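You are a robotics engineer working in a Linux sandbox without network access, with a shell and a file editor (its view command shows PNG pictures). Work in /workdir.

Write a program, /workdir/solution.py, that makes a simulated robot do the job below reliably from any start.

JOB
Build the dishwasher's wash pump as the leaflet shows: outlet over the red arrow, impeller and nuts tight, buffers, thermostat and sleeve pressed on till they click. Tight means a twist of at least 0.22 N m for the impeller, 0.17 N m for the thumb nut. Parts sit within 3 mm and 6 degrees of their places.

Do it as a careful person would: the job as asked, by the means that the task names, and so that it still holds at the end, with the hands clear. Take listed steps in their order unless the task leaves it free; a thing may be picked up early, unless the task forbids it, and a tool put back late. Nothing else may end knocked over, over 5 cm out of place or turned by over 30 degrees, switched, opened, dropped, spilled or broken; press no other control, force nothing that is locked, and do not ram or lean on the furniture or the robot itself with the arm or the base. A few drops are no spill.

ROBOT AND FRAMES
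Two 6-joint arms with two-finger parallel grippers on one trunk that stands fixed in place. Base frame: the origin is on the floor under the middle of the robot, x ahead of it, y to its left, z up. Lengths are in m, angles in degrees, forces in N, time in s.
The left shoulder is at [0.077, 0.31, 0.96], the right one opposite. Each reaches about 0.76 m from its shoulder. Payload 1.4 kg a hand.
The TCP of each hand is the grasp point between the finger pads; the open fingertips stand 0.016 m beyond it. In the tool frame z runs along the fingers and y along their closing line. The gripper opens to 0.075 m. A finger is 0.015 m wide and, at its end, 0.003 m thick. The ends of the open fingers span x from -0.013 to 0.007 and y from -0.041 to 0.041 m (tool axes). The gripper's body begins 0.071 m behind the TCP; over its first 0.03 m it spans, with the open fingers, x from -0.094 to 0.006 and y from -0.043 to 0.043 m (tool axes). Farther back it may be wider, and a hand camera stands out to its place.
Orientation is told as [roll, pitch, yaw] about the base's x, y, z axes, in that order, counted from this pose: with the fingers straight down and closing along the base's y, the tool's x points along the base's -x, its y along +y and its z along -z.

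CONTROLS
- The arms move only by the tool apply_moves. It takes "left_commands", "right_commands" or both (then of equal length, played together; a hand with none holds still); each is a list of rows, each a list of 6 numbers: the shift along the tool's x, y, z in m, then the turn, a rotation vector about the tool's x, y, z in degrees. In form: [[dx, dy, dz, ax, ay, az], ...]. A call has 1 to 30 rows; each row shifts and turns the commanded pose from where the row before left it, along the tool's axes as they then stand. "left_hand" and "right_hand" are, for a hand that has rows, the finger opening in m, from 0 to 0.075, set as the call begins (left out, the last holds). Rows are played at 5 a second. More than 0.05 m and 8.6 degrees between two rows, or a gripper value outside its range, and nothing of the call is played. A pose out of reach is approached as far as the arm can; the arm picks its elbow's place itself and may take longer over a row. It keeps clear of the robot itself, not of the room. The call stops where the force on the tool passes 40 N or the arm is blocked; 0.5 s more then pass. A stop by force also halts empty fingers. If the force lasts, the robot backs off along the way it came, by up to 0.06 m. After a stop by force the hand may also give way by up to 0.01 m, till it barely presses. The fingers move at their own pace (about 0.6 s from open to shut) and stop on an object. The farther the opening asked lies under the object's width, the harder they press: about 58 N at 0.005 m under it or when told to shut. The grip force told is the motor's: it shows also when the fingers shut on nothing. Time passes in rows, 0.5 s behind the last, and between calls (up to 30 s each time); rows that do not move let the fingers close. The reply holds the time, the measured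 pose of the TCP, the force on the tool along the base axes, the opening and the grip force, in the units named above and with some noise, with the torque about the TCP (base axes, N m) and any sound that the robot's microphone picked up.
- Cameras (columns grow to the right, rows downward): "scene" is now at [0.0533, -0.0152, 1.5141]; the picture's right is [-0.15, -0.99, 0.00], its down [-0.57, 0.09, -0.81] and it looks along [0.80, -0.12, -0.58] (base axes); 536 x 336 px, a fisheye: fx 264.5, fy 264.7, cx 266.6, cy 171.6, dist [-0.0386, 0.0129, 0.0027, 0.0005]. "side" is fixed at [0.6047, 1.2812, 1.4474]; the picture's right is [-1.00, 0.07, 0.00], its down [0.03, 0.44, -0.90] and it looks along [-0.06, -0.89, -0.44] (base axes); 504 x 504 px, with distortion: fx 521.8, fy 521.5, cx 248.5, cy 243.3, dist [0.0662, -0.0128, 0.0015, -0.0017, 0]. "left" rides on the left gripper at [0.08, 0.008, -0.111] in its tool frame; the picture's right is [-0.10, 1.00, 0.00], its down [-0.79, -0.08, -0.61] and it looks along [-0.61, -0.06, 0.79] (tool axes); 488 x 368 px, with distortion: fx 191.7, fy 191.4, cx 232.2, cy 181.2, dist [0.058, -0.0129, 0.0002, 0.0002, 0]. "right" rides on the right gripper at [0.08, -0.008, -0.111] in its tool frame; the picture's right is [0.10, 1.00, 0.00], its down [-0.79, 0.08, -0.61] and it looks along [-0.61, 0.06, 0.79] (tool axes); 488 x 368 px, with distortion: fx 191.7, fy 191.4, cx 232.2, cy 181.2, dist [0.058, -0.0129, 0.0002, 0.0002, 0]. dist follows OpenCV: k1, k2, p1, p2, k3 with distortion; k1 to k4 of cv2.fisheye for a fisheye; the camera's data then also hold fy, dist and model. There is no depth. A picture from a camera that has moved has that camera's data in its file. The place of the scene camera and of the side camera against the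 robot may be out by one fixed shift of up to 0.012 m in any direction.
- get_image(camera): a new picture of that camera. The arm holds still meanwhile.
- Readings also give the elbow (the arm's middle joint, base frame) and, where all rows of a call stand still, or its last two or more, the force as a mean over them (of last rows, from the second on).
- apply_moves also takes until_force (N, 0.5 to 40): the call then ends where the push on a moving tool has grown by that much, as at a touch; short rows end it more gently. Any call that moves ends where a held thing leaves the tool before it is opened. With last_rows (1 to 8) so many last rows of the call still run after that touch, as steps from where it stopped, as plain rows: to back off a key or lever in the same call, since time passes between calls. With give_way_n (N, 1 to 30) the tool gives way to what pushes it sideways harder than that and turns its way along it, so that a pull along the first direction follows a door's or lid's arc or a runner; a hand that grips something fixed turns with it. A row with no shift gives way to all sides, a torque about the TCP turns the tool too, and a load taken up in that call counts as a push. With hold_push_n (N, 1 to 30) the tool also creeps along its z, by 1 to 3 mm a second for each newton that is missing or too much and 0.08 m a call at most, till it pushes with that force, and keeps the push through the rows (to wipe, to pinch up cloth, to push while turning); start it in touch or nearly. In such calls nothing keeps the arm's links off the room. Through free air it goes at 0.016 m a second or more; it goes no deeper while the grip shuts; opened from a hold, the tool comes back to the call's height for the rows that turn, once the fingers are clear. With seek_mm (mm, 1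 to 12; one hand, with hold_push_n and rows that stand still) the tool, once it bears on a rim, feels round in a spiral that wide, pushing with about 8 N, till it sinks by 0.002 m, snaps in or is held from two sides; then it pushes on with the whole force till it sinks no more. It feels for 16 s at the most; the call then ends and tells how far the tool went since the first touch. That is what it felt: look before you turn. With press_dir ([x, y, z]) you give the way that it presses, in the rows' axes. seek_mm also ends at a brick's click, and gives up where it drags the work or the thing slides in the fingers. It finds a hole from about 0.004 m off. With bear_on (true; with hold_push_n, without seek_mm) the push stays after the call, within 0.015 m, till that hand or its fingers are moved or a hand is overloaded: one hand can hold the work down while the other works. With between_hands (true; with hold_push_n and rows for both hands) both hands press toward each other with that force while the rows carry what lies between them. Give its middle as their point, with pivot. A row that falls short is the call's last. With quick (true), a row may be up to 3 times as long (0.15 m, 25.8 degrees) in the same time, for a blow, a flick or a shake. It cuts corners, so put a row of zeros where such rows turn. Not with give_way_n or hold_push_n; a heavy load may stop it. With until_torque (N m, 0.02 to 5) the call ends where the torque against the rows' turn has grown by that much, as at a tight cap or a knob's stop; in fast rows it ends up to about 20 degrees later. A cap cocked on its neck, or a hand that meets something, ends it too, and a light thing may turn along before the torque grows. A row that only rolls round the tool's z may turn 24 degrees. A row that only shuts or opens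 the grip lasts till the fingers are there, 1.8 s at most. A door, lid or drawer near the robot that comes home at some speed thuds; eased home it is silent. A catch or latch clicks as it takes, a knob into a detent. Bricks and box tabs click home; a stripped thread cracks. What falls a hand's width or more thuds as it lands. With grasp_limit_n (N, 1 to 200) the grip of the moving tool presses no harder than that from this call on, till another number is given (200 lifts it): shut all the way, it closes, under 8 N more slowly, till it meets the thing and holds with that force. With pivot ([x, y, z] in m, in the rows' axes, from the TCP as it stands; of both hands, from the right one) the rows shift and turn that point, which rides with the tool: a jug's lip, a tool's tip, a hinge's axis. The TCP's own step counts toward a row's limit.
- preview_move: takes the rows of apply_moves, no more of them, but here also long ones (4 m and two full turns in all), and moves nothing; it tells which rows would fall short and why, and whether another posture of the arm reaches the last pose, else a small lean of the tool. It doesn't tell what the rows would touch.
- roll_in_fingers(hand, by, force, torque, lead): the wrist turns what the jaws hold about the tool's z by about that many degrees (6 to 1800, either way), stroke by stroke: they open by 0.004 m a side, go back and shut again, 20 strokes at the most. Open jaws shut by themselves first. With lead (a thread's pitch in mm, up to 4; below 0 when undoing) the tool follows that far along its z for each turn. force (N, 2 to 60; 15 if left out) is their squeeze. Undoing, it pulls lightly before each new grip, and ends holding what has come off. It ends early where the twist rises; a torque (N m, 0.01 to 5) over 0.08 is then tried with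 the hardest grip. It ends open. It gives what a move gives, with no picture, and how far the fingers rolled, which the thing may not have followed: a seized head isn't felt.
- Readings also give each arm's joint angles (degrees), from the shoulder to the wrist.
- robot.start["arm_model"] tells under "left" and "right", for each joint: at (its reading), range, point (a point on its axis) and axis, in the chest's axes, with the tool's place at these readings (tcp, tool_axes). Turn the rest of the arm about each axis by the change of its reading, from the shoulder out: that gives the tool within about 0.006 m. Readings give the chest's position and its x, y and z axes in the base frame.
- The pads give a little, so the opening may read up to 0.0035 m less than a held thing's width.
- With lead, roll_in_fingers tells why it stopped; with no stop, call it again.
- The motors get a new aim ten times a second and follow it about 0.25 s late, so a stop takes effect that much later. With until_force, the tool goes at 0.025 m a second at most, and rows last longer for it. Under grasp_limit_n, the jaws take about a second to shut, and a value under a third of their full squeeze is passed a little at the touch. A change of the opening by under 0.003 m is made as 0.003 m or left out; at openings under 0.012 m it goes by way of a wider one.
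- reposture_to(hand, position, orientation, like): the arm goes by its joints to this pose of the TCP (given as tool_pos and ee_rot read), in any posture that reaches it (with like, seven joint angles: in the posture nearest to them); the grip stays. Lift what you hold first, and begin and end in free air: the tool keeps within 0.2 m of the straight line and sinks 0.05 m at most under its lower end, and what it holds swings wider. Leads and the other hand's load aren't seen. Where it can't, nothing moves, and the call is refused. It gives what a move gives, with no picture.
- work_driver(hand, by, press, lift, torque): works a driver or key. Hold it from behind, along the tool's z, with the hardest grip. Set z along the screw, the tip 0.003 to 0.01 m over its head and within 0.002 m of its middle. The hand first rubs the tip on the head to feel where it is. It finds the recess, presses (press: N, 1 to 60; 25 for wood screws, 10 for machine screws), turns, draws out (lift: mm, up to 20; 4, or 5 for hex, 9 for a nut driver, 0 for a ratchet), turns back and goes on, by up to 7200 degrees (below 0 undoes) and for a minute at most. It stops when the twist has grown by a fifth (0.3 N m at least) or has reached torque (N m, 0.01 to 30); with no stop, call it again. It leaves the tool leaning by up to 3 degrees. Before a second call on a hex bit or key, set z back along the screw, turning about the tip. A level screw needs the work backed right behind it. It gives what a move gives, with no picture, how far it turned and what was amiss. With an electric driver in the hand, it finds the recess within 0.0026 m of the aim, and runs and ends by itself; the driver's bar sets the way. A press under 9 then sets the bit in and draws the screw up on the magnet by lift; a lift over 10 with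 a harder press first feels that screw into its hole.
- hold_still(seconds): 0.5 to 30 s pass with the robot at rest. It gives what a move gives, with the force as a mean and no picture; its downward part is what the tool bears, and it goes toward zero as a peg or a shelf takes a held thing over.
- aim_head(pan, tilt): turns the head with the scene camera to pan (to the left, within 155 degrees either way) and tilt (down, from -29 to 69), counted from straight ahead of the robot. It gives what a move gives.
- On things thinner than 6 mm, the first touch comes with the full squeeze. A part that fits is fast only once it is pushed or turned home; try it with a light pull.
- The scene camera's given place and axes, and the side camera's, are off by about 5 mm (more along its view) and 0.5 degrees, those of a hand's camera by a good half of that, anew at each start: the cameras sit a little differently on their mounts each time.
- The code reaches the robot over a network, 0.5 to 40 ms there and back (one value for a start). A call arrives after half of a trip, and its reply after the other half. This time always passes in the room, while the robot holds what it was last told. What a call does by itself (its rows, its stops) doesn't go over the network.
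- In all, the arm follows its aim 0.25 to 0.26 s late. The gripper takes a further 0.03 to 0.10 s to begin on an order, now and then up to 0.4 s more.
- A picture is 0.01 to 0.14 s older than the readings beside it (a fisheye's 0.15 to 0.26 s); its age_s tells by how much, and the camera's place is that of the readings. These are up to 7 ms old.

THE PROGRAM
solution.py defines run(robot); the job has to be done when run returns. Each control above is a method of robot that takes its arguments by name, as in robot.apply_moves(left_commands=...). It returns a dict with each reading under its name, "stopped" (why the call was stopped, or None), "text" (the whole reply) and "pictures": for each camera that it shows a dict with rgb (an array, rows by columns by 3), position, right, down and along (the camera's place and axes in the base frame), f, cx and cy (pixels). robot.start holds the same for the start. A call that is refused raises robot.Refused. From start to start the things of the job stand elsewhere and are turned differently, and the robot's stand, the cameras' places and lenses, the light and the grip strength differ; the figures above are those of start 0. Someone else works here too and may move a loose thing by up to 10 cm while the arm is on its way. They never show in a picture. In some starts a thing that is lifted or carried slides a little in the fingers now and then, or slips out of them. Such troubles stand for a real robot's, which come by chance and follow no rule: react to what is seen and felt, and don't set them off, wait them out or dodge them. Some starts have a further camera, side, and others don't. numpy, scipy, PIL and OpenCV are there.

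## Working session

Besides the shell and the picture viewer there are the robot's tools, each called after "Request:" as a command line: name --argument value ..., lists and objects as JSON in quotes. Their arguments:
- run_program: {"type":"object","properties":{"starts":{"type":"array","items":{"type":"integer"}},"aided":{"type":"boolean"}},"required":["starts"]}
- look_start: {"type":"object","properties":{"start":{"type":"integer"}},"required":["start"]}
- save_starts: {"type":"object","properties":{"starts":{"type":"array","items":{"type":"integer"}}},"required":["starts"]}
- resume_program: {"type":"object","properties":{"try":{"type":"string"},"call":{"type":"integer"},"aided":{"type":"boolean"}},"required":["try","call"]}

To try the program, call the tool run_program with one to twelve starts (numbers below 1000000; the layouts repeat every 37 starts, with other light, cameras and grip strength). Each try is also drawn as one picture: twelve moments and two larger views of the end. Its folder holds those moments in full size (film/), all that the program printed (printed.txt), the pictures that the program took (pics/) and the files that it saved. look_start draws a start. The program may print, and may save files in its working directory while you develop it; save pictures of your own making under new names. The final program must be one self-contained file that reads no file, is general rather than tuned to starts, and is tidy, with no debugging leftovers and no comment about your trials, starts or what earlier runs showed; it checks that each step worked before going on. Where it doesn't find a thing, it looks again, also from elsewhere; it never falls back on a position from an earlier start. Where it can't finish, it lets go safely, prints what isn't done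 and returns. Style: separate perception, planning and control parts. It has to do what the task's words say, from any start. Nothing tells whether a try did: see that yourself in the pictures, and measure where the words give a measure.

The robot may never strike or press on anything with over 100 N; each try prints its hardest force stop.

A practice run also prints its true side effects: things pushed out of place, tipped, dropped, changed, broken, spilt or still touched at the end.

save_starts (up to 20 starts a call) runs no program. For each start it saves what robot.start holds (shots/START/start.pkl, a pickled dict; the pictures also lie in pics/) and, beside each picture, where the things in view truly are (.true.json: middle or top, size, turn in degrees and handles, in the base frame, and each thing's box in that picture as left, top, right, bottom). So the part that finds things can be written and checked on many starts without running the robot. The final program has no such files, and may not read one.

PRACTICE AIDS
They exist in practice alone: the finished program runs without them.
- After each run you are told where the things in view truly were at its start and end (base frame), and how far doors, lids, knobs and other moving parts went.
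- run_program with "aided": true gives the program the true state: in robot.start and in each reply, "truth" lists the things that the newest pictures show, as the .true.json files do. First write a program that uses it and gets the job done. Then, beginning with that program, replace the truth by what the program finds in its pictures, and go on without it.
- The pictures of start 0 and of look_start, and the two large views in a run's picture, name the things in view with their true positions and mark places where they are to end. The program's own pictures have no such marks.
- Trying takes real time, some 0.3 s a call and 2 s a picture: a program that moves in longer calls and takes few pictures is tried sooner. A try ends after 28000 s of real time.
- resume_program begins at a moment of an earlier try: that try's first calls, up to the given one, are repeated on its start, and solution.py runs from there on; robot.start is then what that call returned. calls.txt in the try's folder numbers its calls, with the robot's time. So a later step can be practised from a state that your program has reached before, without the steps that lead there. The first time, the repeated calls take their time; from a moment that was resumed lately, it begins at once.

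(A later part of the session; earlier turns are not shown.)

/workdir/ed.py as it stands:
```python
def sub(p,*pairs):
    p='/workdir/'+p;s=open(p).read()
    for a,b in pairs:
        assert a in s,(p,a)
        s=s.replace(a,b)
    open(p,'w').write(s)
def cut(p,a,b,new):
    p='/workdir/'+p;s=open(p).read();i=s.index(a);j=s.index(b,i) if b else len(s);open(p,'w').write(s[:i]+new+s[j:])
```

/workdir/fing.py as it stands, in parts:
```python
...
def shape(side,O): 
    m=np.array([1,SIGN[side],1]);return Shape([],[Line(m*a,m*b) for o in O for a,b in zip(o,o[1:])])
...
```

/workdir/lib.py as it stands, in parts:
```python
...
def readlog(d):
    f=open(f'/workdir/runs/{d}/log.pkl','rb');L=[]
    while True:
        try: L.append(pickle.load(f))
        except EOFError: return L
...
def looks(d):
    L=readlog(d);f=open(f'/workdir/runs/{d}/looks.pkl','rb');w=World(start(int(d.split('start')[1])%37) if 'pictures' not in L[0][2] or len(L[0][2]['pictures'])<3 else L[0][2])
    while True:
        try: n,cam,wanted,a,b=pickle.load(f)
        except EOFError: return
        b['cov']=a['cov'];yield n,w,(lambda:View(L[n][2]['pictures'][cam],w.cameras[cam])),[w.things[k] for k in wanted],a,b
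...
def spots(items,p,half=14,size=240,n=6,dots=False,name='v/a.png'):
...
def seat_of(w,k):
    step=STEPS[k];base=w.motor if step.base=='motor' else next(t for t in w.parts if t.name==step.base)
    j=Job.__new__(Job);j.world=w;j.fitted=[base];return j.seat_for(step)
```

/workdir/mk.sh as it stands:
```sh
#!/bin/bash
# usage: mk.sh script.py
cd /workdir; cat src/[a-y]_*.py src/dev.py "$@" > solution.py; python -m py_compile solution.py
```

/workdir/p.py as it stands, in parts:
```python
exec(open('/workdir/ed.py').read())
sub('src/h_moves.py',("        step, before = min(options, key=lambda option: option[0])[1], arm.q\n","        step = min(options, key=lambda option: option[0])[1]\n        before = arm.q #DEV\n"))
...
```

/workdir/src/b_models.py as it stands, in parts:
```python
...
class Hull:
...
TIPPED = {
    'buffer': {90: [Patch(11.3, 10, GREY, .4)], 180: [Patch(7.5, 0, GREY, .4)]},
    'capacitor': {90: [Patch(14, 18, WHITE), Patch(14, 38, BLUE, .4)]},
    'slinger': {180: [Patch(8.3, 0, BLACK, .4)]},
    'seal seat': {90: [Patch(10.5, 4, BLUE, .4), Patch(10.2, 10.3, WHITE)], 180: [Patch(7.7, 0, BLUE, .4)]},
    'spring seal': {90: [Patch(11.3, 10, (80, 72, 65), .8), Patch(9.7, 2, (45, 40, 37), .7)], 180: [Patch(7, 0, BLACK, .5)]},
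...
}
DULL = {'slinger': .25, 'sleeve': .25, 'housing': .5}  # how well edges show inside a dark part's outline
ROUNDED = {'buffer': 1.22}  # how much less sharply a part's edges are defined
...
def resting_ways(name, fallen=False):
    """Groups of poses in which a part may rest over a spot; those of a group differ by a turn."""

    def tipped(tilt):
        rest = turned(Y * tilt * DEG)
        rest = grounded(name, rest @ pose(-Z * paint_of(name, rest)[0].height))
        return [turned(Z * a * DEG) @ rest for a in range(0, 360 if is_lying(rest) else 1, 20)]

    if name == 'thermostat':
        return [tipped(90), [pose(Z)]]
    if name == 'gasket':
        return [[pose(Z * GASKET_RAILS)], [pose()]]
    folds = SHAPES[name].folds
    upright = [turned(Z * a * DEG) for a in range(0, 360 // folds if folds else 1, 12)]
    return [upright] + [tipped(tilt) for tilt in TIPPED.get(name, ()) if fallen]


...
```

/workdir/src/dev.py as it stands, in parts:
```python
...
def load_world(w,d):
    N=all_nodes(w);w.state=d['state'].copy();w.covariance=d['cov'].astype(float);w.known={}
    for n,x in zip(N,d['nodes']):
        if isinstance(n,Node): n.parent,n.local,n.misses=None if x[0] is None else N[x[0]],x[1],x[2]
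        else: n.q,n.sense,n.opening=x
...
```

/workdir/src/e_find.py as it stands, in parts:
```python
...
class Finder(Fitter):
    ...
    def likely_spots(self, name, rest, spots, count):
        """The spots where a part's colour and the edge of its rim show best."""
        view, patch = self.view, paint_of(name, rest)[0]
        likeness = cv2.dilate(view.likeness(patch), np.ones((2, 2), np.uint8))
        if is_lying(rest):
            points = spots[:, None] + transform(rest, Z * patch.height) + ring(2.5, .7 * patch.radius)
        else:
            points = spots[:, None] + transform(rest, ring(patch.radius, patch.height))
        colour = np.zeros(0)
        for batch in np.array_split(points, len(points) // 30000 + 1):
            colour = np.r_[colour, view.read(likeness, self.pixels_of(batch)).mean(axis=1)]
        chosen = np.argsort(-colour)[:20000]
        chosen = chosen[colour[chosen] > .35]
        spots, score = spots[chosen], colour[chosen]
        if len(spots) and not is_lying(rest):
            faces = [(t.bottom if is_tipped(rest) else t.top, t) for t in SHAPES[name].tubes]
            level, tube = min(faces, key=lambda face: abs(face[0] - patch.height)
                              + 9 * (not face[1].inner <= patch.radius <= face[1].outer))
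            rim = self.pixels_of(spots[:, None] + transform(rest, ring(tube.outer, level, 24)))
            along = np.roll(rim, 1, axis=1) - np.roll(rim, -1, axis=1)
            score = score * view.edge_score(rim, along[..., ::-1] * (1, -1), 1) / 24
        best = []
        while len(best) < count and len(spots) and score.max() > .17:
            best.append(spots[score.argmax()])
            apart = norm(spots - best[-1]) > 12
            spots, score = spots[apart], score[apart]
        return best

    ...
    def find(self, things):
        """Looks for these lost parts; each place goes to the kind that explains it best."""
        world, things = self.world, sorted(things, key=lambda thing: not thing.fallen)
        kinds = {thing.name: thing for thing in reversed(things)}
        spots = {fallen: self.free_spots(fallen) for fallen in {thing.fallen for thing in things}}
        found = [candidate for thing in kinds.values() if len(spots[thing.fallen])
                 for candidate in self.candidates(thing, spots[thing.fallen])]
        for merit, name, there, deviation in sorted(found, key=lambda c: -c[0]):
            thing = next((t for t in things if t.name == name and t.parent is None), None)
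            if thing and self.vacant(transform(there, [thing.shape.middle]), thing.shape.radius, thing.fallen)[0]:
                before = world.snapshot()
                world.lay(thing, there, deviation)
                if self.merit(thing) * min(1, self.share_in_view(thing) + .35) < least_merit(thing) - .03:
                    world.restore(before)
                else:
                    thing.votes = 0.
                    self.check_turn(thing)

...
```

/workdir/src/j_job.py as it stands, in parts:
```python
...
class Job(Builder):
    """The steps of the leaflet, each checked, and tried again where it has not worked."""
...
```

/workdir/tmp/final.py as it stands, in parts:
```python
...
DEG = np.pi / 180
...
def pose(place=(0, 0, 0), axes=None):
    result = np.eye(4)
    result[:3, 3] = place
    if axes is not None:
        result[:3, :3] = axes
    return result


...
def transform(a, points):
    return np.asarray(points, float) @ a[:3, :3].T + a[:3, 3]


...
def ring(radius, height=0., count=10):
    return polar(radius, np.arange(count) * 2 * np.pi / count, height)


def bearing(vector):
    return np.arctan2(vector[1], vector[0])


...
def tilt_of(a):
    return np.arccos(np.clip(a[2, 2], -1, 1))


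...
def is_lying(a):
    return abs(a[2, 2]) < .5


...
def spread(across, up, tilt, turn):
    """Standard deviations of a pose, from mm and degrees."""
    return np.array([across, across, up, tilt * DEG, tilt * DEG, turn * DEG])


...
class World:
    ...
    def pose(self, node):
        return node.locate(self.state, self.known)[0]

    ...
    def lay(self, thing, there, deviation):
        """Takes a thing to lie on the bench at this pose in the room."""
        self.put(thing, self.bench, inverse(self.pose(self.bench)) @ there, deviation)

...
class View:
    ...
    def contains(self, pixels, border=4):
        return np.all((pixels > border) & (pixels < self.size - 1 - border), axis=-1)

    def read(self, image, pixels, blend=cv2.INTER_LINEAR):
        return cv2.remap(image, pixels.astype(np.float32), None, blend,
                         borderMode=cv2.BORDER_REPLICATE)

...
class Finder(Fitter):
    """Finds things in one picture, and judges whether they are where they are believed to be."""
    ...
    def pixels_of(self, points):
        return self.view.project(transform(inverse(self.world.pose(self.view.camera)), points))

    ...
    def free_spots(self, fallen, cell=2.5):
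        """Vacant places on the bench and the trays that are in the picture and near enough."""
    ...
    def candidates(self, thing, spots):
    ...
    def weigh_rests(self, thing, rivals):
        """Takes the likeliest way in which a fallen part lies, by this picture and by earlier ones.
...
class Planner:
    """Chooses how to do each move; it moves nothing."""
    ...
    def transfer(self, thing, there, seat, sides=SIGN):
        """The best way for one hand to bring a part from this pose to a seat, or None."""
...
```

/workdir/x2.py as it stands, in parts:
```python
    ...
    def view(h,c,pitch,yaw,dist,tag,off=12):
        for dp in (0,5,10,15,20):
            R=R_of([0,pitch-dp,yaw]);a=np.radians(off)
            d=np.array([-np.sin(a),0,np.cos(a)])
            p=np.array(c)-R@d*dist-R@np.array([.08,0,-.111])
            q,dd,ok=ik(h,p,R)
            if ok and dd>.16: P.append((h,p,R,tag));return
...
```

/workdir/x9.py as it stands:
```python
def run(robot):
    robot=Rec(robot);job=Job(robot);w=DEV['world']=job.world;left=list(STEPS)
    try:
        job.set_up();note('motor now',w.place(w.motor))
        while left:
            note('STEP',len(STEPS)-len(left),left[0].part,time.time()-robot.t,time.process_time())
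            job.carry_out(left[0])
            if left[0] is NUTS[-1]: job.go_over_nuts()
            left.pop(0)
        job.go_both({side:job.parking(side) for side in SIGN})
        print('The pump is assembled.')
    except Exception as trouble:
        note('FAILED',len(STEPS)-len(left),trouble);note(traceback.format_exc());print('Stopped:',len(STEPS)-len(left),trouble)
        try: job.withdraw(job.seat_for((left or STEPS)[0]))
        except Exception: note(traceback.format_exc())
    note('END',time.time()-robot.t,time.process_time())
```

View /workdir/v/a.png

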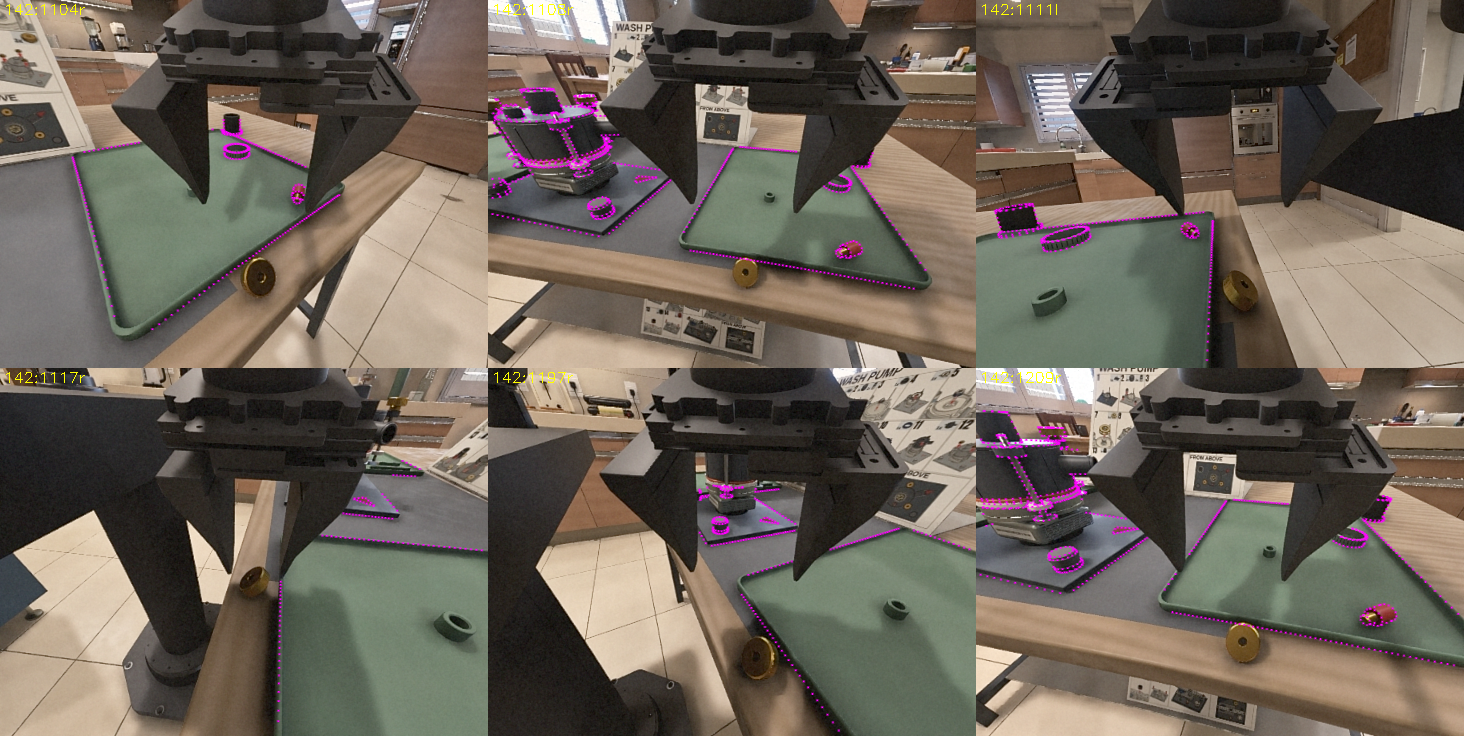

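```bash
cd /workdir && grep -n "def is_tipped\|def is_lying\|def tilt_of" -A4 src/*.py | cut -d- -f3- ; sed -n 1,110p src/f_plan.py; sed -n 266,327p src/f_plan.py
```

```text
src/a_geometry.py:135:def tilt_of(a):
    return np.arccos(np.clip(a[2, 2], -1, 1))


src/a_geometry.py:139:def is_tipped(a):
    return tilt_of(a) > 60 * DEG


src/a_geometry.py:143:def is_lying(a):
    return abs(a[2, 2]) < .5


def hand_axes(heading, lean):
# =============================================================================================
# Planning: grips, viewpoints and routes that the arms can reach without touching anything
# =============================================================================================

PINCH = np.array([2., 0, 16.5])  # the point between the fingertips that is set on a part's axis
TOE = np.array([5.5, 0, 16.5])  # the fingertips' lowest corner when the hand leans forward
# How a part is held: its width, the fingertips' height on it, the squeeze (N), the room that
# each finger leaves on the way down, how far to the side of the part's axis the fingers close,
# and, for rubber that has to stay round, how little they close into it.
Hold = namedtuple('Hold', 'width tip squeeze room aside nip', defaults=(6., 0., 0.))
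HOLDS = {
    'motor': Hold(7.7, 62, 50), 'buffer': Hold(22, 7, 40), 'capacitor': Hold(28, 34, 30),
    'slinger': Hold(15, 3.3, 10, 3.5, nip=2.2), 'seal plate': Hold(29.6, 5.3, 45),
    'seal seat': Hold(20.6, 7, 35), 'spring seal': Hold(23, 4, 40), 'impeller': Hold(52, 4, 34),
    'gasket': Hold(4.5, -.8, 20, aside=43), 'heater tube': Hold(72, 17, 30),
    'guide ring': Hold(72, 5, 20), 'housing': Hold(29, 55, 50), 'nut': Hold(24, 5, 60),
    'sleeve': Hold(5.5, 31, 20, 5, aside=16.2), 'thermostat': Hold(14, 19, 55),
    'clamp ring': Hold(44, 2.5, 8),
}
# How a tipped part is held; its `tip` is the place on its axis that the pads are set on.
TIPPED_HOLDS = {
    'buffer': Hold(22.6, 10, 30), 'capacitor': Hold(28, 28, 30), 'slinger': Hold(24, 1.5, 10, 4, nip=3),
    'seal seat': Hold(20.6, 6, 30), 'spring seal': Hold(23, 9, 35), 'impeller': Hold(52, 8.5, 34),
    'nut': Hold(24, 9.5, 40), 'sleeve': Hold(37.8, 20, 10, nip=6),
}
PAD = np.array([-.5, 0, 13.])  # the point of the pads about which a tipped part is righted
RIGHTING_LEANS = np.array([-34, -27, -18, 0, 20, 30, 38, 45]) * DEG
LEANS = np.array([15, 8, 22, 29, 36, 42]) * DEG
HEADINGS = np.arange(0, 360, 15) * DEG
LEAST_GAP, LEAST_MARGIN, TRAVEL_GAP, ARM_GAP = 2., 4., 14., 15.
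HOVER = 45.  # height from which a hand comes straight down on its work
DRAG = 70.  # the longest way that the motor is drawn without a look at it
ROW_SHIFT, ROW_TURN = 46., 8.2 * DEG
NO_POINTS = np.empty((0, 3))

# Where a part is to go: its pose on a base; the heights over that pose at which it is threaded
# onto or into something, and at which it is clear of everything; how far the hand must be free
# to turn it; the height at which it is let go because the fingers find no room below; and how
# hard it is pushed (N).
Seat = namedtuple('Seat', 'base local gate clear twist drop push', defaults=(0., 0., 0., 0., 0.))
Plan = namedtuple('Plan', 'score side grip seat')


def is_endwise(grip):
    """Do the fingers close along the part's axis?"""
    return abs(grip[2, 1]) > .7


def hold_for(name, there, grip):
    if is_endwise(grip):
        return Hold(SHAPES[name].height, 0, 15)
    return TIPPED_HOLDS[name] if name in TIPPED_HOLDS and is_tipped(there) else HOLDS[name]


def opening_for(hold, room=6.):
    return min(hold.width + 2 * min(room, hold.room), FULL_OPENING)


def hover_for(name):
    return max(HOVER, SHAPES[name].height + 15 - HOLDS[name].tip)


def grip_on(name, heading, lean, aside=0.):
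    """A tool pose in the frame of an upright part."""
    tips = pose(Z * (HOLDS[name].tip + 4.5 * abs(np.sin(lean))), hand_axes(heading, lean))
    return tips @ pose(Y * aside - PINCH)


def grips_on(name, there):
    """Tool poses in the frame of a part that rests at this pose. Grips under one key differ
    only by a turn that leaves the part looking the same."""
    hold, folds = HOLDS[name], SHAPES[name].folds
    if is_lying(there):
        middle = pose(transform(there, Z * hold.tip) - 5.2 * Z)
        for way, lean in itertools.product((1, -1), range(-30, 45, 10)):
            tips = middle @ pose(axes=hand_axes(bearing(way * there[:3, 2]), lean * DEG))
            yield (way, lean), inverse(there) @ raised(tips, 5 * abs(np.sin(lean * DEG))) @ pose(-PINCH)
        return
    for heading, lean, aside in itertools.product(HEADINGS, LEANS, {hold.aside, -hold.aside}):
        kind = round(heading / DEG) % (360 // folds) if folds else 0
        yield (kind, lean, aside), grip_on(name, heading, lean, aside)


def righting_grips(name, there):
    """Tool poses in the frame of a tipped part whose fingers close across its axis, at their
    lowest and a little higher. Grips under one key differ only by a turn about the axis."""
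    middle = transform(there, Z * TIPPED_HOLDS[name].tip)
    headings = [bearing(way * there[:3, 2]) for way in (1, -1)] if is_lying(there) else HEADINGS
    for heading, lean, higher in itertools.product(headings, RIGHTING_LEANS, (0, 2.5)):
        tool = pose(middle + Z * higher, hand_axes(heading, lean)) @ pose(-PAD)
        yield (heading * is_lying(there), lean, higher), inverse(there) @ tool


def rescue_grips(name, there):
    """Tool poses in the frame of a hemmed-in part that are good only for moving it elsewhere:
    higher than usual, leaning backward, or by the two ends of one that lies on its side."""
    for lean, higher in itertools.product(np.arange(-28, 43, 14) * DEG, (0, 2, 4)):
        if is_lying(there):
            middle = transform(there, SHAPES[name].middle) + Z * (higher - 5.2 + 5 * abs(np.sin(lean)))
            for way, beside in itertools.product((90 * DEG, -90 * DEG), (-3, 0, 3)):
                tips = pose(middle, hand_axes(bearing(there[:, 2]) + way, lean)) @ pose(X * beside)
                yield (way, lean, higher), inverse(there) @ tips @ pose(-PINCH)
        elif not is_tipped(there) and (SHAPES[name].radius < 30 or not higher):
            for heading in HEADINGS:
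                yield (lean, higher), raised(grip_on(name, heading, lean, HOLDS[name].aside), higher)


def releases(name, grip, opening, tilts):
    """The ways to let go of a held part so that it comes to rest at one of these tilts, the
    gentlest first: how rough each is, and the part's pose then over a spot at the origin."""
    def still_free(self, side, thing, grip):
        """Does a planned grip still do, now that it is better known where the thing rests?"""
        world, there = self.world, self.world.pose(thing)
        if self.margin(side, [there @ grip]) < 0:
            return False
        return thing.parent is not world.bench or Obstacles(world, world.family(thing)).closing_gap(
            there @ grip, hold_for(thing.name, there, grip)) > .2

    def picks(self, name, there, grips, obstacles, sides=SIGN):
        """For each hand the best of each kind of grip, as plans without a seat."""
        best = {}
        for (kind, grip), side in itertools.product(grips, sides):
            score = self.picking(side, name, grip, there, obstacles)
            if score is not None and ((side, kind) not in best or score > best[side, kind].score):
                best[side, kind] = Plan(score, side, grip, None)
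        return list(best.values())

    def placing(self, side, name, grip, seat, obstacles):
        """The best of a seat's equivalent turns for a part held with this grip, and its score."""
        folds, best = SHAPES[name].folds, (None, None)
        if tilt_of(seat.local) > .1 or name == 'motor':
            turns = [0]
        elif folds and seat.base is not self.world.bench:
            turns = np.arange(folds) * 2 * np.pi / folds
        else:
            turns = HEADINGS
        above, rise = self.world.pose(seat.base), seat.clear + 20 - seat.drop
        for turn in turns:
            local = seat.local @ turned(Z * turn)
            scores = []
            for twist in np.linspace(0, seat.twist, 1 + int(abs(seat.twist) / .5)):
                tool = raised(above @ local @ turned(Z * twist), seat.drop) @ grip
                scores.append(self.tool_score(side, tool, opening_for(HOLDS[name], 4), obstacles, rise, seat.push))
                if scores[-1] is None:
                    break
            if scores[-1] is not None:
                score = min(scores) - self.strain(side, above @ local @ grip)
                if best[0] is None or score > best[0]:
                    best = score, seat._replace(local=local)
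        return best

    def transfer(self, thing, there, seat, sides=SIGN):
        """The best way for one hand to bring a part from this pose to a seat, or None."""
        obstacles, plans = Obstacles(self.world, self.world.family(thing)), []
        for pick in self.picks(thing.name, there, grips_on(thing.name, there), obstacles, sides):
            score, chosen = self.placing(pick.side, thing.name, pick.grip, seat, obstacles)
            if chosen:
                plans.append(pick._replace(score=pick.score + score, seat=chosen))
        return max(plans, key=lambda plan: plan.score, default=None)

    def drawing(self, place, turn):
        """The next pull of the motor toward a place on the bench; None if none is needed or will do.
        Each hand tends to turn it its own way, so a turn that it has taken calls for the other."""
        motor = self.world.motor
        way = (place - motor.local[:3, 3]) * (1, 1, 0)
        for most in (10 * DEG, 20 * DEG) if norm(way) > 25 else ():
            seat = Seat(self.world.bench, pose(way / np.ceil(norm(way) / DRAG)) @ motor.local)
            plan = self.transfer(motor, self.world.pose(motor), seat, [s for s in SIGN if SIGN[s] * turn < most])
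            if plan:
                return plan
        return None
```

```bash
cd /workdir && grep -n "is_lying\|is_tipped\|rest_tilt\|resting_ways" src/[a-j]*.py | cut -c1-170; sed -n 367,480p src/f_plan.py
```

```text
src/a_geometry.py:139:def is_tipped(a):
src/a_geometry.py:143:def is_lying(a):
src/b_models.py:253:def rest_tilts(name):
src/b_models.py:257:def rest_tilt(name, tilt):
src/b_models.py:259:    return min(rest_tilts(name), key=lambda rest: abs(rest - tilt))
src/b_models.py:264:    return TIPPED.get(name, {}).get(round(rest_tilt(name, tilt_of(there)) / DEG), PAINT.get(name, ()))
src/b_models.py:272:def resting_ways(name, fallen=False):
src/b_models.py:278:        return [turned(Z * a * DEG) @ rest for a in range(0, 360 if is_lying(rest) else 1, 20)]
src/e_find.py:52:            if is_lying(there):
src/e_find.py:114:        if is_lying(rest):
src/e_find.py:124:        if len(spots) and not is_lying(rest):
src/e_find.py:125:            faces = [(t.bottom if is_tipped(rest) else t.top, t) for t in SHAPES[name].tubes]
src/e_find.py:156:        for poses in resting_ways(thing.name, thing.fallen):
src/e_find.py:202:        elif thing.name == 'thermostat' and is_lying(local) and closely:
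src/e_find.py:246:        if abs(rest_tilt(thing.name, tilt_of(present)) - tilt_of(present)) > 10 * DEG:
src/e_find.py:248:        for poses in resting_ways(thing.name, fallen=True):
src/e_find.py:253:                if is_lying(there):
src/f_plan.py:52:    return TIPPED_HOLDS[name] if name in TIPPED_HOLDS and is_tipped(there) else HOLDS[name]
src/f_plan.py:73:    if is_lying(there):
src/f_plan.py:88:    headings = [bearing(way * there[:3, 2]) for way in (1, -1)] if is_lying(there) else HEADINGS
src/f_plan.py:91:        yield (heading * is_lying(there), lean, higher), inverse(there) @ tool
src/f_plan.py:98:        if is_lying(there):
src/f_plan.py:103:        elif not is_tipped(there) and (SHAPES[name].radius < 30 or not higher):
src/f_plan.py:113:    doubt = (28 if np.diff(rest_tilts(name)).max(initial=0) > 100 * DEG else 10) * DEG
src/f_plan.py:117:        rests = {rest_tilt(name, tilt_of(there) + leeway) for leeway in (-doubt, doubt)}
src/f_plan.py:370:        ways = resting_ways(thing.name)
src/f_plan.py:371:        rests = ways[0][::3] if is_lying(there) else ways[-1][:1]
src/f_plan.py:376:                    if is_lying(there):
src/f_plan.py:393:                score -= self.strain(side, there @ grip) + .3 * rank + 4 * along * is_lying(there)
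src/f_plan.py:407:        tilts, now = rest_tilts(thing.name), rest_tilt(thing.name, tilt_of(there))
src/f_plan.py:409:        for goals, roughest in ((tilts[tilts < now], 8 if is_lying(there) else 40), ([now], 8)):
src/f_plan.py:439:                             and not is_tipped(part.local) and gap(part) < 25), key=gap):
src/h_moves.py:200:        thing.fallen, thing.strayed = is_tipped(thing.local), False
src/i_skills.py:442:        toppling = rest_tilt(thing.name, tilt_of(there)) - tilt_of(there)
src/i_skills.py:443:        if thing.name in TIPPED and (is_tipped(there) or abs(toppling) > 4 * DEG):
src/j_job.py:104:            if name in TIPPED and is_tipped(thing.local):
src/j_job.py:173:        for _, release in releases(thing.name, grip, opening, rest_tilts(thing.name))[:4]:
    def detour(self, thing, seat):
        """A move to a free place from which the part can go on to its seat, or None."""
        world, there = self.world, self.world.pose(thing)
        ways = resting_ways(thing.name)
        rests = ways[0][::3] if is_lying(there) else ways[-1][:1]
        for towards in ((330, 0, 0), (380, 260, 0), (380, -260, 0)):
            for spot in itertools.islice(self.free_places(thing, towards), 4):
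                for rest in rests:
                    local = inverse(world.pose(world.bench)) @ pose(spot) @ rest
                    if is_lying(there):
                        spin = np.arctan2(there[2, 1], there[2, 0]) - np.arctan2(local[2, 1], local[2, 0])
                        local = local @ turned(-Z * spin)
                    plan = self.transfer(thing, there, Seat(world.bench, local))
                    if plan and self.transfer(thing, world.pose(world.bench) @ plan.seat.local, seat):
                        return plan
        return None

    def setting_down(self, side, grip, opening, release, spots, obstacles):
        """The best seat on the bench for a part that is let go in this way, and its score. A part
        that stays on its side is best laid across the arm, where it is easy to take up again."""
        world, best = self.world, (None, None)
        for (rank, spot), heading in itertools.product(enumerate(spots), HEADINGS):
            there = pose(spot) @ turned(Z * heading) @ release
            score = self.tool_score(side, there @ grip, opening, obstacles, HOVER)
            if score is not None:
                along = abs(there[:3, 2] @ polar(1, bearing(spot - shoulder(side))))
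                score -= self.strain(side, there @ grip) + .3 * rank + 4 * along * is_lying(there)
                if best[0] is None or score > best[0]:
                    best = score, Seat(world.bench, inverse(world.pose(world.bench)) @ there)
        return best

    def places_near_arm(self, side, thing, count):
        return list(itertools.islice(self.free_places(thing, (390, 270 * SIGN[side], 0)), count))

    def righting(self, thing):
        """The best way to set a tipped part down nearer to upright or, failing that, at a place
        where that is easier; None if it can't be taken up at all."""
        there, obstacles = self.world.pose(thing), Obstacles(self.world, [thing])
        picks = self.picks(thing.name, there, righting_grips(thing.name, there), obstacles)
        spots = {side: self.places_near_arm(side, thing, 5) for side in SIGN}
        tilts, now = rest_tilts(thing.name), rest_tilt(thing.name, tilt_of(there))
        opening = opening_for(TIPPED_HOLDS[thing.name])
        for goals, roughest in ((tilts[tilts < now], 8 if is_lying(there) else 40), ([now], 8)):
            ways = [(pick.score / 2 - roughness, pick, release) for pick in picks
                    for roughness, release in releases(thing.name, pick.grip, opening, goals)[:3]
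                    if roughness < roughest]
            for score, pick, release in sorted(ways, key=lambda way: -way[0])[:24]:
                seat = self.setting_down(pick.side, pick.grip, opening, release, spots[pick.side], obstacles)[1]
                if seat:
                    return pick._replace(score=score, seat=seat)
        return None

    def rescue(self, thing):
        """The best way to move a part that no usual grip takes to a free place, or None."""
        name, there, obstacles = thing.name, self.world.pose(thing), Obstacles(self.world, [thing])
        release = grounded(name, pose(-transform(there, thing.shape.middle)) @ there)
        picks = self.picks(name, there, rescue_grips(name, there), obstacles)
        for pick in sorted(picks, key=lambda pick: (there @ pick.grip)[2, 3] / 2 - pick.score)[:6]:
            seat = self.setting_down(pick.side, pick.grip, opening_for(hold_for(name, there, pick.grip)), release,
                                     self.places_near_arm(pick.side, thing, 5), obstacles)[1]
            if seat:
                return pick._replace(seat=seat)
        return None

    def clearing(self, thing):
        """A loose part that lies close to this one, and a plan that moves it away; or None."""
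        world = self.world

        def gap(other):
            return norm((world.place(other) - world.place(thing))[:2]) - other.shape.radius - thing.shape.radius

        for other in sorted((part for part in world.parts if part is not thing and part.parent is world.bench
                             and not is_tipped(part.local) and gap(part) < 25), key=gap):
            for spot in itertools.islice(self.free_places(other, world.place(other)), 8):
                if norm(spot - world.place(thing)) > other.shape.radius + thing.shape.radius + 45:
                    seat = Seat(world.bench, inverse(world.pose(world.bench)) @ pose(spot))
                    plan = self.transfer(other, world.pose(other), seat)
                    if plan:
                        return other, plan
        return None

    def straight(self, side, start, goal, pace=1.):
        """Joint path along a straight line between two true tool poses."""
        solved = [self.world.joints_for(side, between(start, goal, share))
                  for share in stations(rows_between(start, goal) / pace)]
        if min(margin for _, margin in solved) < min(-6, self.world.joints_for(side, start)[1] - 2):
            raise Crowded('a pose is out of reach')
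        return [q for q, _ in solved]

    def swing(self, side, start, goal):
        """Joint path on which all joints turn in step."""
        tools = [forward(side, q) for q in np.linspace(start, goal, 7)]
        length = 6 * max(rows_between(a, b) for a, b in zip(tools, tools[1:]))
        return [start + share * (goal - start) for share in stations(length)]

    def arms_gap(self, side, q):
        other = self.world.hands[OTHER[side]]
        return gap_between(arm_balls(side, q, self.world.hands[side].opening),
                           arm_balls(other.side, other.q, other.opening))

    def keep_apart(self, paths):
        """Do the arms stay clear of each other when they follow their paths together?"""
        if len(paths) < 2:
            return True
        balls = [[arm_balls(side, q, FULL_OPENING) for q in path] for side, path in paths.items()]
        return all(gap_between(*(own[min(k, len(own) - 1)] for own in balls)) > self.arm_gap
                   for k in range(max(map(len, balls))))

    def above(self, side, tool, level):
        """The pose at a higher level over a tool pose, drawn in or out as the arm's reach asks."""
        inward = polar(1, bearing(shoulder(side) - tool[:3, 3]))
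        lifted = raised(tool, max(level - tool[2, 3], 0))
        for shift in (0, 10, -10, 20, -20, 35, -35, 50, -50) if level > tool[2, 3] + HOVER else (0,):
            if self.world.joints_for(side, pose(inward * shift) @ lifted)[1] > -4 * (not shift):
```

```bash
cd /workdir && cp -r src src_old8 && python - <<'E'
exec(open('/workdir/ed.py').read())
sub('src/b_models.py',
("DULL = {'slinger'", "ASLANT = {'nut': 43}  # a tilt at which a part may rest too, and at which it is taken up as it is\nDULL = {'slinger'"),
("range(0, 360 if is_lying(rest) else 1, 20)]", "range(0, 360 if tilt % 180 else 1, 20)]"),
("    return [upright] + [tipped(tilt) for tilt in TIPPED.get(name, ()) if fallen]",
 "    tilts = [*TIPPED.get(name, ()), ASLANT.get(name)] if fallen else []\n    return [upright] + [tipped(tilt) for tilt in tilts if tilt]"))
sub('src/e_find.py',
("""        if is_lying(rest):
            points = spots[:, None] + transform(rest, Z * patch.height) + ring(2.5, .7 * patch.radius)
        else:
            points = spots[:, None] + transform(rest, ring(patch.radius, patch.height))
""","""        level = abs(rest[2, 2]) > .9
        if level:
            points = spots[:, None] + transform(rest, ring(patch.radius, patch.height))
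        elif is_lying(rest):
            points = spots[:, None] + transform(rest, Z * patch.height) + ring(2.5, .7 * patch.radius)
        else:
            points = spots[:, None] + transform(rest, Z * patch.height) + ring(.8 * patch.radius, 0)
"""),
("""        if len(spots) and not is_lying(rest):
""","""        if len(spots) and level:
"""),
("""            level, tube = min(faces""","""            height, tube = min(faces"""),
("""                              + 9 * (not face[1].inner""","""                               + 9 * (not face[1].inner"""),
("ring(tube.outer, level, 24)","ring(tube.outer, height, 24)"),
("for merit, name, there, deviation in sorted(found, key=lambda c: -c[0]):","for _, name, there, deviation in sorted(found, key=lambda candidate: -candidate[0]):"))
E
cat > t1.py <<'E'
from lib import *
import sys
L=readlog('028_start142')
K={k[0]:k for k in looks('028_start142')} if False else None
E
sed -n 60,135p lib.py
```

```text
    for n,(name,kw,r) in enumerate(L[1:],1):
        if name=='reposture_to': cmd[kw['hand']]=pose(np.array(kw['position'])*1000,Rotation.from_euler('xyz',kw['orientation'],degrees=True).as_matrix()@FINGERS_DOWN)
        if name!='apply_moves': continue
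        for h in SIGN:
            if h+'_commands' in kw:
                for row in kw[h+'_commands']: cmd[h]=cmd[h]@pose(np.array(row[:3])*1000,rotation(np.array(row[3:])*DEG))
                yield n,h,cmd[h],r
def looks(d):
    L=readlog(d);f=open(f'/workdir/runs/{d}/looks.pkl','rb');w=World(start(int(d.split('start')[1])%37) if 'pictures' not in L[0][2] or len(L[0][2]['pictures'])<3 else L[0][2])
    while True:
        try: n,cam,wanted,a,b=pickle.load(f)
        except EOFError: return
        b['cov']=a['cov'];yield n,w,(lambda:View(L[n][2]['pictures'][cam],w.cameras[cam])),[w.things[k] for k in wanted],a,b
def show(items,size=260,n=6,name='v/a.png',raw=False,margin=1.5):
    ims=[]
    for d,ns in items:
        for k,w,v,wanted,a,b in looks(d):
            if k in ns and wanted:
                load_world(w,b);v=v();th=wanted[0]
                if th.parent is None: load_world(w,a)
                if raw: ims.append(crop(w,v,th,size,False,margin=margin))
                ims.append(crop(w,v,th,size,things=w.found(),margin=margin));cv2.putText(ims[-1],f'{d[9:]}:{k}{v.camera.name[0]}',(3,14),0,.5,(255,255,0))
    save(name,tile(ims,n))
def upright(w,v,th,size=300,margin=1.35,dots=True,gamma=.6,things=None):
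    # virtual pinhole looking at the part, its axis up
    C=w.relative(th,v.camera);m=transform(C,th.shape.middle);z=m/norm(m);up=C[:3,2]-z*(C[:3,2]@z);up/=norm(up);x=np.cross(z,up);R=np.c_[x,-up,z]
    half=np.hypot(th.shape.radius,th.shape.height/2)*margin/norm(m);g=(np.arange(size)+.5)/size*2-1
    rays=np.stack(np.meshgrid(g*half,g*half,1.),-1)[:,:,0]@R.T*100
    im=(255*(np.clip(v.read(v.rgb,v.project(rays),cv2.INTER_CUBIC),0,255)/255)**gamma).astype(np.uint8)
    if dots:
        for S in Fitter(w,v).sample(things or [th]):
            p=transform(w.relative(S.thing,v.camera),S.points)@R
            for u in (p[:,:2]/p[:,2:]/half+1)/2*size-.5: cv2.circle(im,(int(u[0]*16),int(u[1]*16)),14,(255,0,255) if S.thing is th else (0,255,255),-1,cv2.LINE_AA,4)
    cv2.putText(im,f'{size/2/half/norm(m):.1f}px/mm',(3,size-5),0,.4,(255,255,0))
    return im
def ups(items,size=300,n=4,name='v/a.png',raw=True,dots=True,margin=1.3,gamma=.6):
    ims=[]
    for d,ns in items:
        for k,w,v,wanted,a,b in looks(d):
            if k in ns and wanted:
                load_world(w,b);v=v();th=wanted[0]
                if th.parent is None: load_world(w,a)
                for o in [False]*raw+[True]*dots: ims.append(upright(w,v,th,size,margin,o,gamma,w.found()))
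                cv2.putText(ims[-1],f'{d[9:]}:{k}{v.camera.name[0]}',(3,14),0,.5,(255,255,0))
    save(name,tile(ims,n))
def spot(w,v,base,p,half=14,size=240,dots=False,gamma=.6):
    th=Node.__new__(Node);th.name='x';th.parent=base;th.local=pose(np.subtract(p,(0,0,half/2)));th.slots=w.floor.slots;th.shape=Shape([Tube(0,half*.86,0,half)])
    return upright(w,v,th,size,1,dots,gamma,w.found())
def spots(items,p,half=14,size=240,n=6,dots=False,name='v/a.png'):
    ims=[]
    for d,ns in items:
        for k,w,v,wanted,a,b in looks(d):
            if k in ns:
                load_world(w,b);v=v()
                for o in {False,dots}: ims.append(spot(w,v,w.motor,p,half,size,o))
                cv2.putText(ims[-1],f'{d[9:]}:{k}{v.camera.name[0]}',(3,14),0,.5,(255,255,0))
    if name: save(name,tile(ims,n))
    return ims
def fulls(items,f=1.05,n=3,name='v/a.png',dots=True):
    ims=[]
    for d,ns in items:
        for k,w,v,wanted,a,b in looks(d):
            if k in ns:
                load_world(w,b);v=v();ims.append(overlay(w,v,w.found(),None,f,dots=dots));cv2.putText(ims[-1],f'{d[9:]}:{k}{v.camera.name[0]}',(3,14),0,.5,(255,255,0))
            if k>=max(ns): break
    save(name,tile(ims,n))

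def world_at(d,n):
    last=None
    for k,w,v,wanted,a,b in looks(d):
        if k>n: break
        last=b
    load_world(w,last);return w
def seat_of(w,k):
    step=STEPS[k];base=w.motor if step.base=='motor' else next(t for t in w.parts if t.name==step.base)
    j=Job.__new__(Job);j.world=w;j.fitted=[base];return j.seat_for(step)
```

```bash
cd /workdir && export OMP_NUM_THREADS=1 OPENBLAS_NUM_THREADS=1; ./mk.sh x9.py; cat > t1.py <<'E'
from lib import *
import time
ex=[1104,1106,1108,1111]
rivals=[];th=None
for k,w,v,wanted,a,b in looks('028_start142'):
    if 963<=k<=1013 or 1117<=k<=1170:
        load_world(w,b);V=v()
        nuts=[t for t in w.parts if t.name=='nut' and (t.parent is None or t.parent is w.bench)]
        t=nuts[0];t.parent=None;t.fallen=True;w.known={};t.mirages=[]
        F=Finder(w,V);sp=F.free_spots(True);t0=time.time()
        C=sorted(F.candidates(t,sp),key=lambda c:-c[0]) if len(sp) else []
        print(k,V.camera.name,'vis',F.view.contains(F.pixels_of(np.array([[284,-274,750.]])))[0],round(time.time()-t0,1),[(round(c[0],2),transform(c[2],t.shape.middle).round().tolist(),round(tilt_of(c[2])/DEG)) for c in C[:3]],flush=True)
    if k>1013: break
E
python t1.py
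```

```text
964 left vis False 5.6 [(np.float64(0.38), [306.0, 208.0, 752.0], 90)]
965 right vis True 5.6 [(np.float64(0.39), [281.0, -276.0, 750.0], 43), (np.float64(0.39), [295.0, -420.0, 752.0], 90), (np.float64(0.37), [295.0, -280.0, 752.0], 90)]
967 left vis False 6.3 [(np.float64(0.38), [595.0, 381.0, 758.0], 66)]
968 right vis False 5.8 [(np.float64(0.43), [473.0, -464.0, 752.0], 115)]
970 left vis False 5.5 []
971 right vis False 5.4 []
973 left vis False 5.4 []
974 right vis True 5.6 [(np.float64(0.42), [285.0, -276.0, 750.0], 43)]
976 left vis False 5.2 []
977 right vis True 5.6 [(np.float64(0.43), [286.0, -278.0, 753.0], 45), (np.float64(0.4), [296.0, -369.0, 757.0], 85), (np.float64(0.39), [281.0, -277.0, 750.0], 43)]
979 left vis False 5.6 []
980 right vis False 5.4 [(np.float64(0.37), [427.0, -463.0, 752.0], 90)]
982 left vis True 4.6 [(np.float64(0.52), [539.0, 18.0, 752.0], 90)]
985 right vis False 5.3 [(np.float64(0.46), [274.0, 214.0, 752.0], 90), (np.float64(0.46), [275.0, 238.0, 752.0], 90), (np.float64(0.43), [273.0, 125.0, 752.0], 90)]
987 left vis False 5.7 []
988 right vis False 5.9 []
990 left vis False 5.2 [(np.float64(0.54), [523.0, -129.0, 752.0], 90), (np.float64(0.43), [514.0, -119.0, 750.0], 43), (np.float64(0.43), [492.0, -147.0, 752.0], 90)]
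992 right vis False 5.1 [(np.float64(0.5), [500.0, 140.0, 756.0], 90), (np.float64(0.49), [497.0, 136.0, 756.0], 90), (np.float64(0.39), [495.0, 124.0, 754.0], 43)]
994 left vis False 5.8 []
995 right vis False 5.8 []
997 left vis False 5.6 []
999 right vis True 5.7 [(np.float64(0.42), [284.0, -277.0, 750.0], 43), (np.float64(0.38), [285.0, -276.0, 750.0], 43)]
1001 left vis False 6.7 []
1003 right vis False 6.5 []
1005 left vis False 6.0 []
1006 right vis True 5.8 []
1008 left vis False 6.4 []
1009 right vis False 6.4 []
1011 left vis True 6.2 [(np.float64(0.5), [292.0, -233.0, 755.0], 39), (np.float64(0.46), [288.0, -231.0, 752.0], 90), (np.float64(0.45), [291.0, -227.0, 752.0], 90)]
1013 right vis False 5.8 [(np.float64(0.39), [276.0, 127.0, 750.0], 43)]
```

```bash
cd /workdir && export OMP_NUM_THREADS=1 OPENBLAS_NUM_THREADS=1; cat > t1.py <<'E'
from lib import *
import time
groups=[[1104,1106,1108,1111],[1195,1197,1199],[1205,1207,1209,1212]]
starts={1104:[281.5,-277.3,747],1195:[288,-267,752],1205:[292,-279,752]}
rivals=[]
for k,w,v,wanted,a,b in looks('028_start142'):
    if any(k in g for g in groups):
        load_world(w,b);V=v()
        t=[t for t in w.parts if t.name=='nut' and (t.parent is None or t.parent is w.bench)][0]
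        if k in starts: rivals=[];there=pose(np.array(starts[k])-(0,0,7))
        else: there=rivals[0][1]
        w.lay(t,there,spread(3,.4,1,6));t0=time.time()
        rivals=Finder(w,V).weigh_rests(t,rivals)
        print(k,round(time.time()-t0,1),[(round(float(s),2),transform(p,t.shape.middle).round().tolist(),round(tilt_of(p)/DEG),round(bearing(p[:,2])/DEG)) for s,p in rivals[:3]],flush=True)
    if k>1212: break
j=Job.__new__(Job);j.world=w;j.planner=Planner(w)
p=j.planner.transfer(t,w.pose(t),seat_of(w,14));print(p and (p.score,p.side,tilt_of(-p.grip)/DEG,tilt_of(-w.pose(t)@p.grip)/DEG))
E
python t1.py
```

```text
1104 0.7 [(0.41, [282.0, -281.0, 750.0], 44, 100), (0.31, [285.0, -278.0, 752.0], 90, 145), (0.3, [285.0, -282.0, 747.0], 179, -2)]
1106 0.3 [(0.67, [281.0, -279.0, 750.0], 43, 103), (0.61, [288.0, -281.0, 752.0], 90, 139), (0.58, [284.0, -278.0, 752.0], 90, -40)]
1108 0.4 [(1.08, [283.0, -279.0, 750.0], 43, 105), (1.02, [285.0, -280.0, 752.0], 90, 140), (0.97, [281.0, -277.0, 747.0], 1, 158)]
1111 0.2 [(1.33, [283.0, -279.0, 750.0], 43, 105), (1.21, [285.0, -280.0, 752.0], 90, 140), (1.21, [281.0, -277.0, 747.0], 1, 158)]
1195 0.7 [(0.48, [284.0, -277.0, 750.0], 43, 172), (0.3, [289.0, -276.0, 752.0], 90, 71), (0.27, [283.0, -277.0, 752.0], 90, -103)]
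1197 0.3 [(0.87, [285.0, -278.0, 750.0], 44, 175), (0.55, [280.0, -278.0, 752.0], 90, 71), (0.54, [282.0, -275.0, 752.0], 90, -100)]
1199 0.4 [(1.41, [285.0, -278.0, 750.0], 43, 172), (0.94, [281.0, -277.0, 747.0], 1, -166), (0.87, [280.0, -282.0, 752.0], 90, 77)]
1205 0.7 [(0.44, [285.0, -278.0, 750.0], 42, 168), (0.35, [287.0, -276.0, 752.0], 90, -167), (0.27, [286.0, -282.0, 747.0], 179, -133)]
1207 0.3 [(0.84, [285.0, -278.0, 750.0], 42, 170), (0.67, [287.0, -277.0, 752.0], 90, -162), (0.5, [281.0, -277.0, 747.0], 179, -140)]
1209 0.3 [(1.45, [285.0, -278.0, 750.0], 42, 171), (1.05, [286.0, -276.0, 752.0], 89, -166), (0.95, [282.0, -277.0, 747.0], 1, 168)]
1212 0.2 [(1.94, [285.0, -277.0, 750.0], 41, 174), (1.25, [286.0, -276.0, 752.0], 89, -166), (1.16, [282.0, -277.0, 747.0], 1, 168)]
(np.float64(9.803392041368422), 'left', np.float64(42.0), np.float64(30.866263988557527))
```

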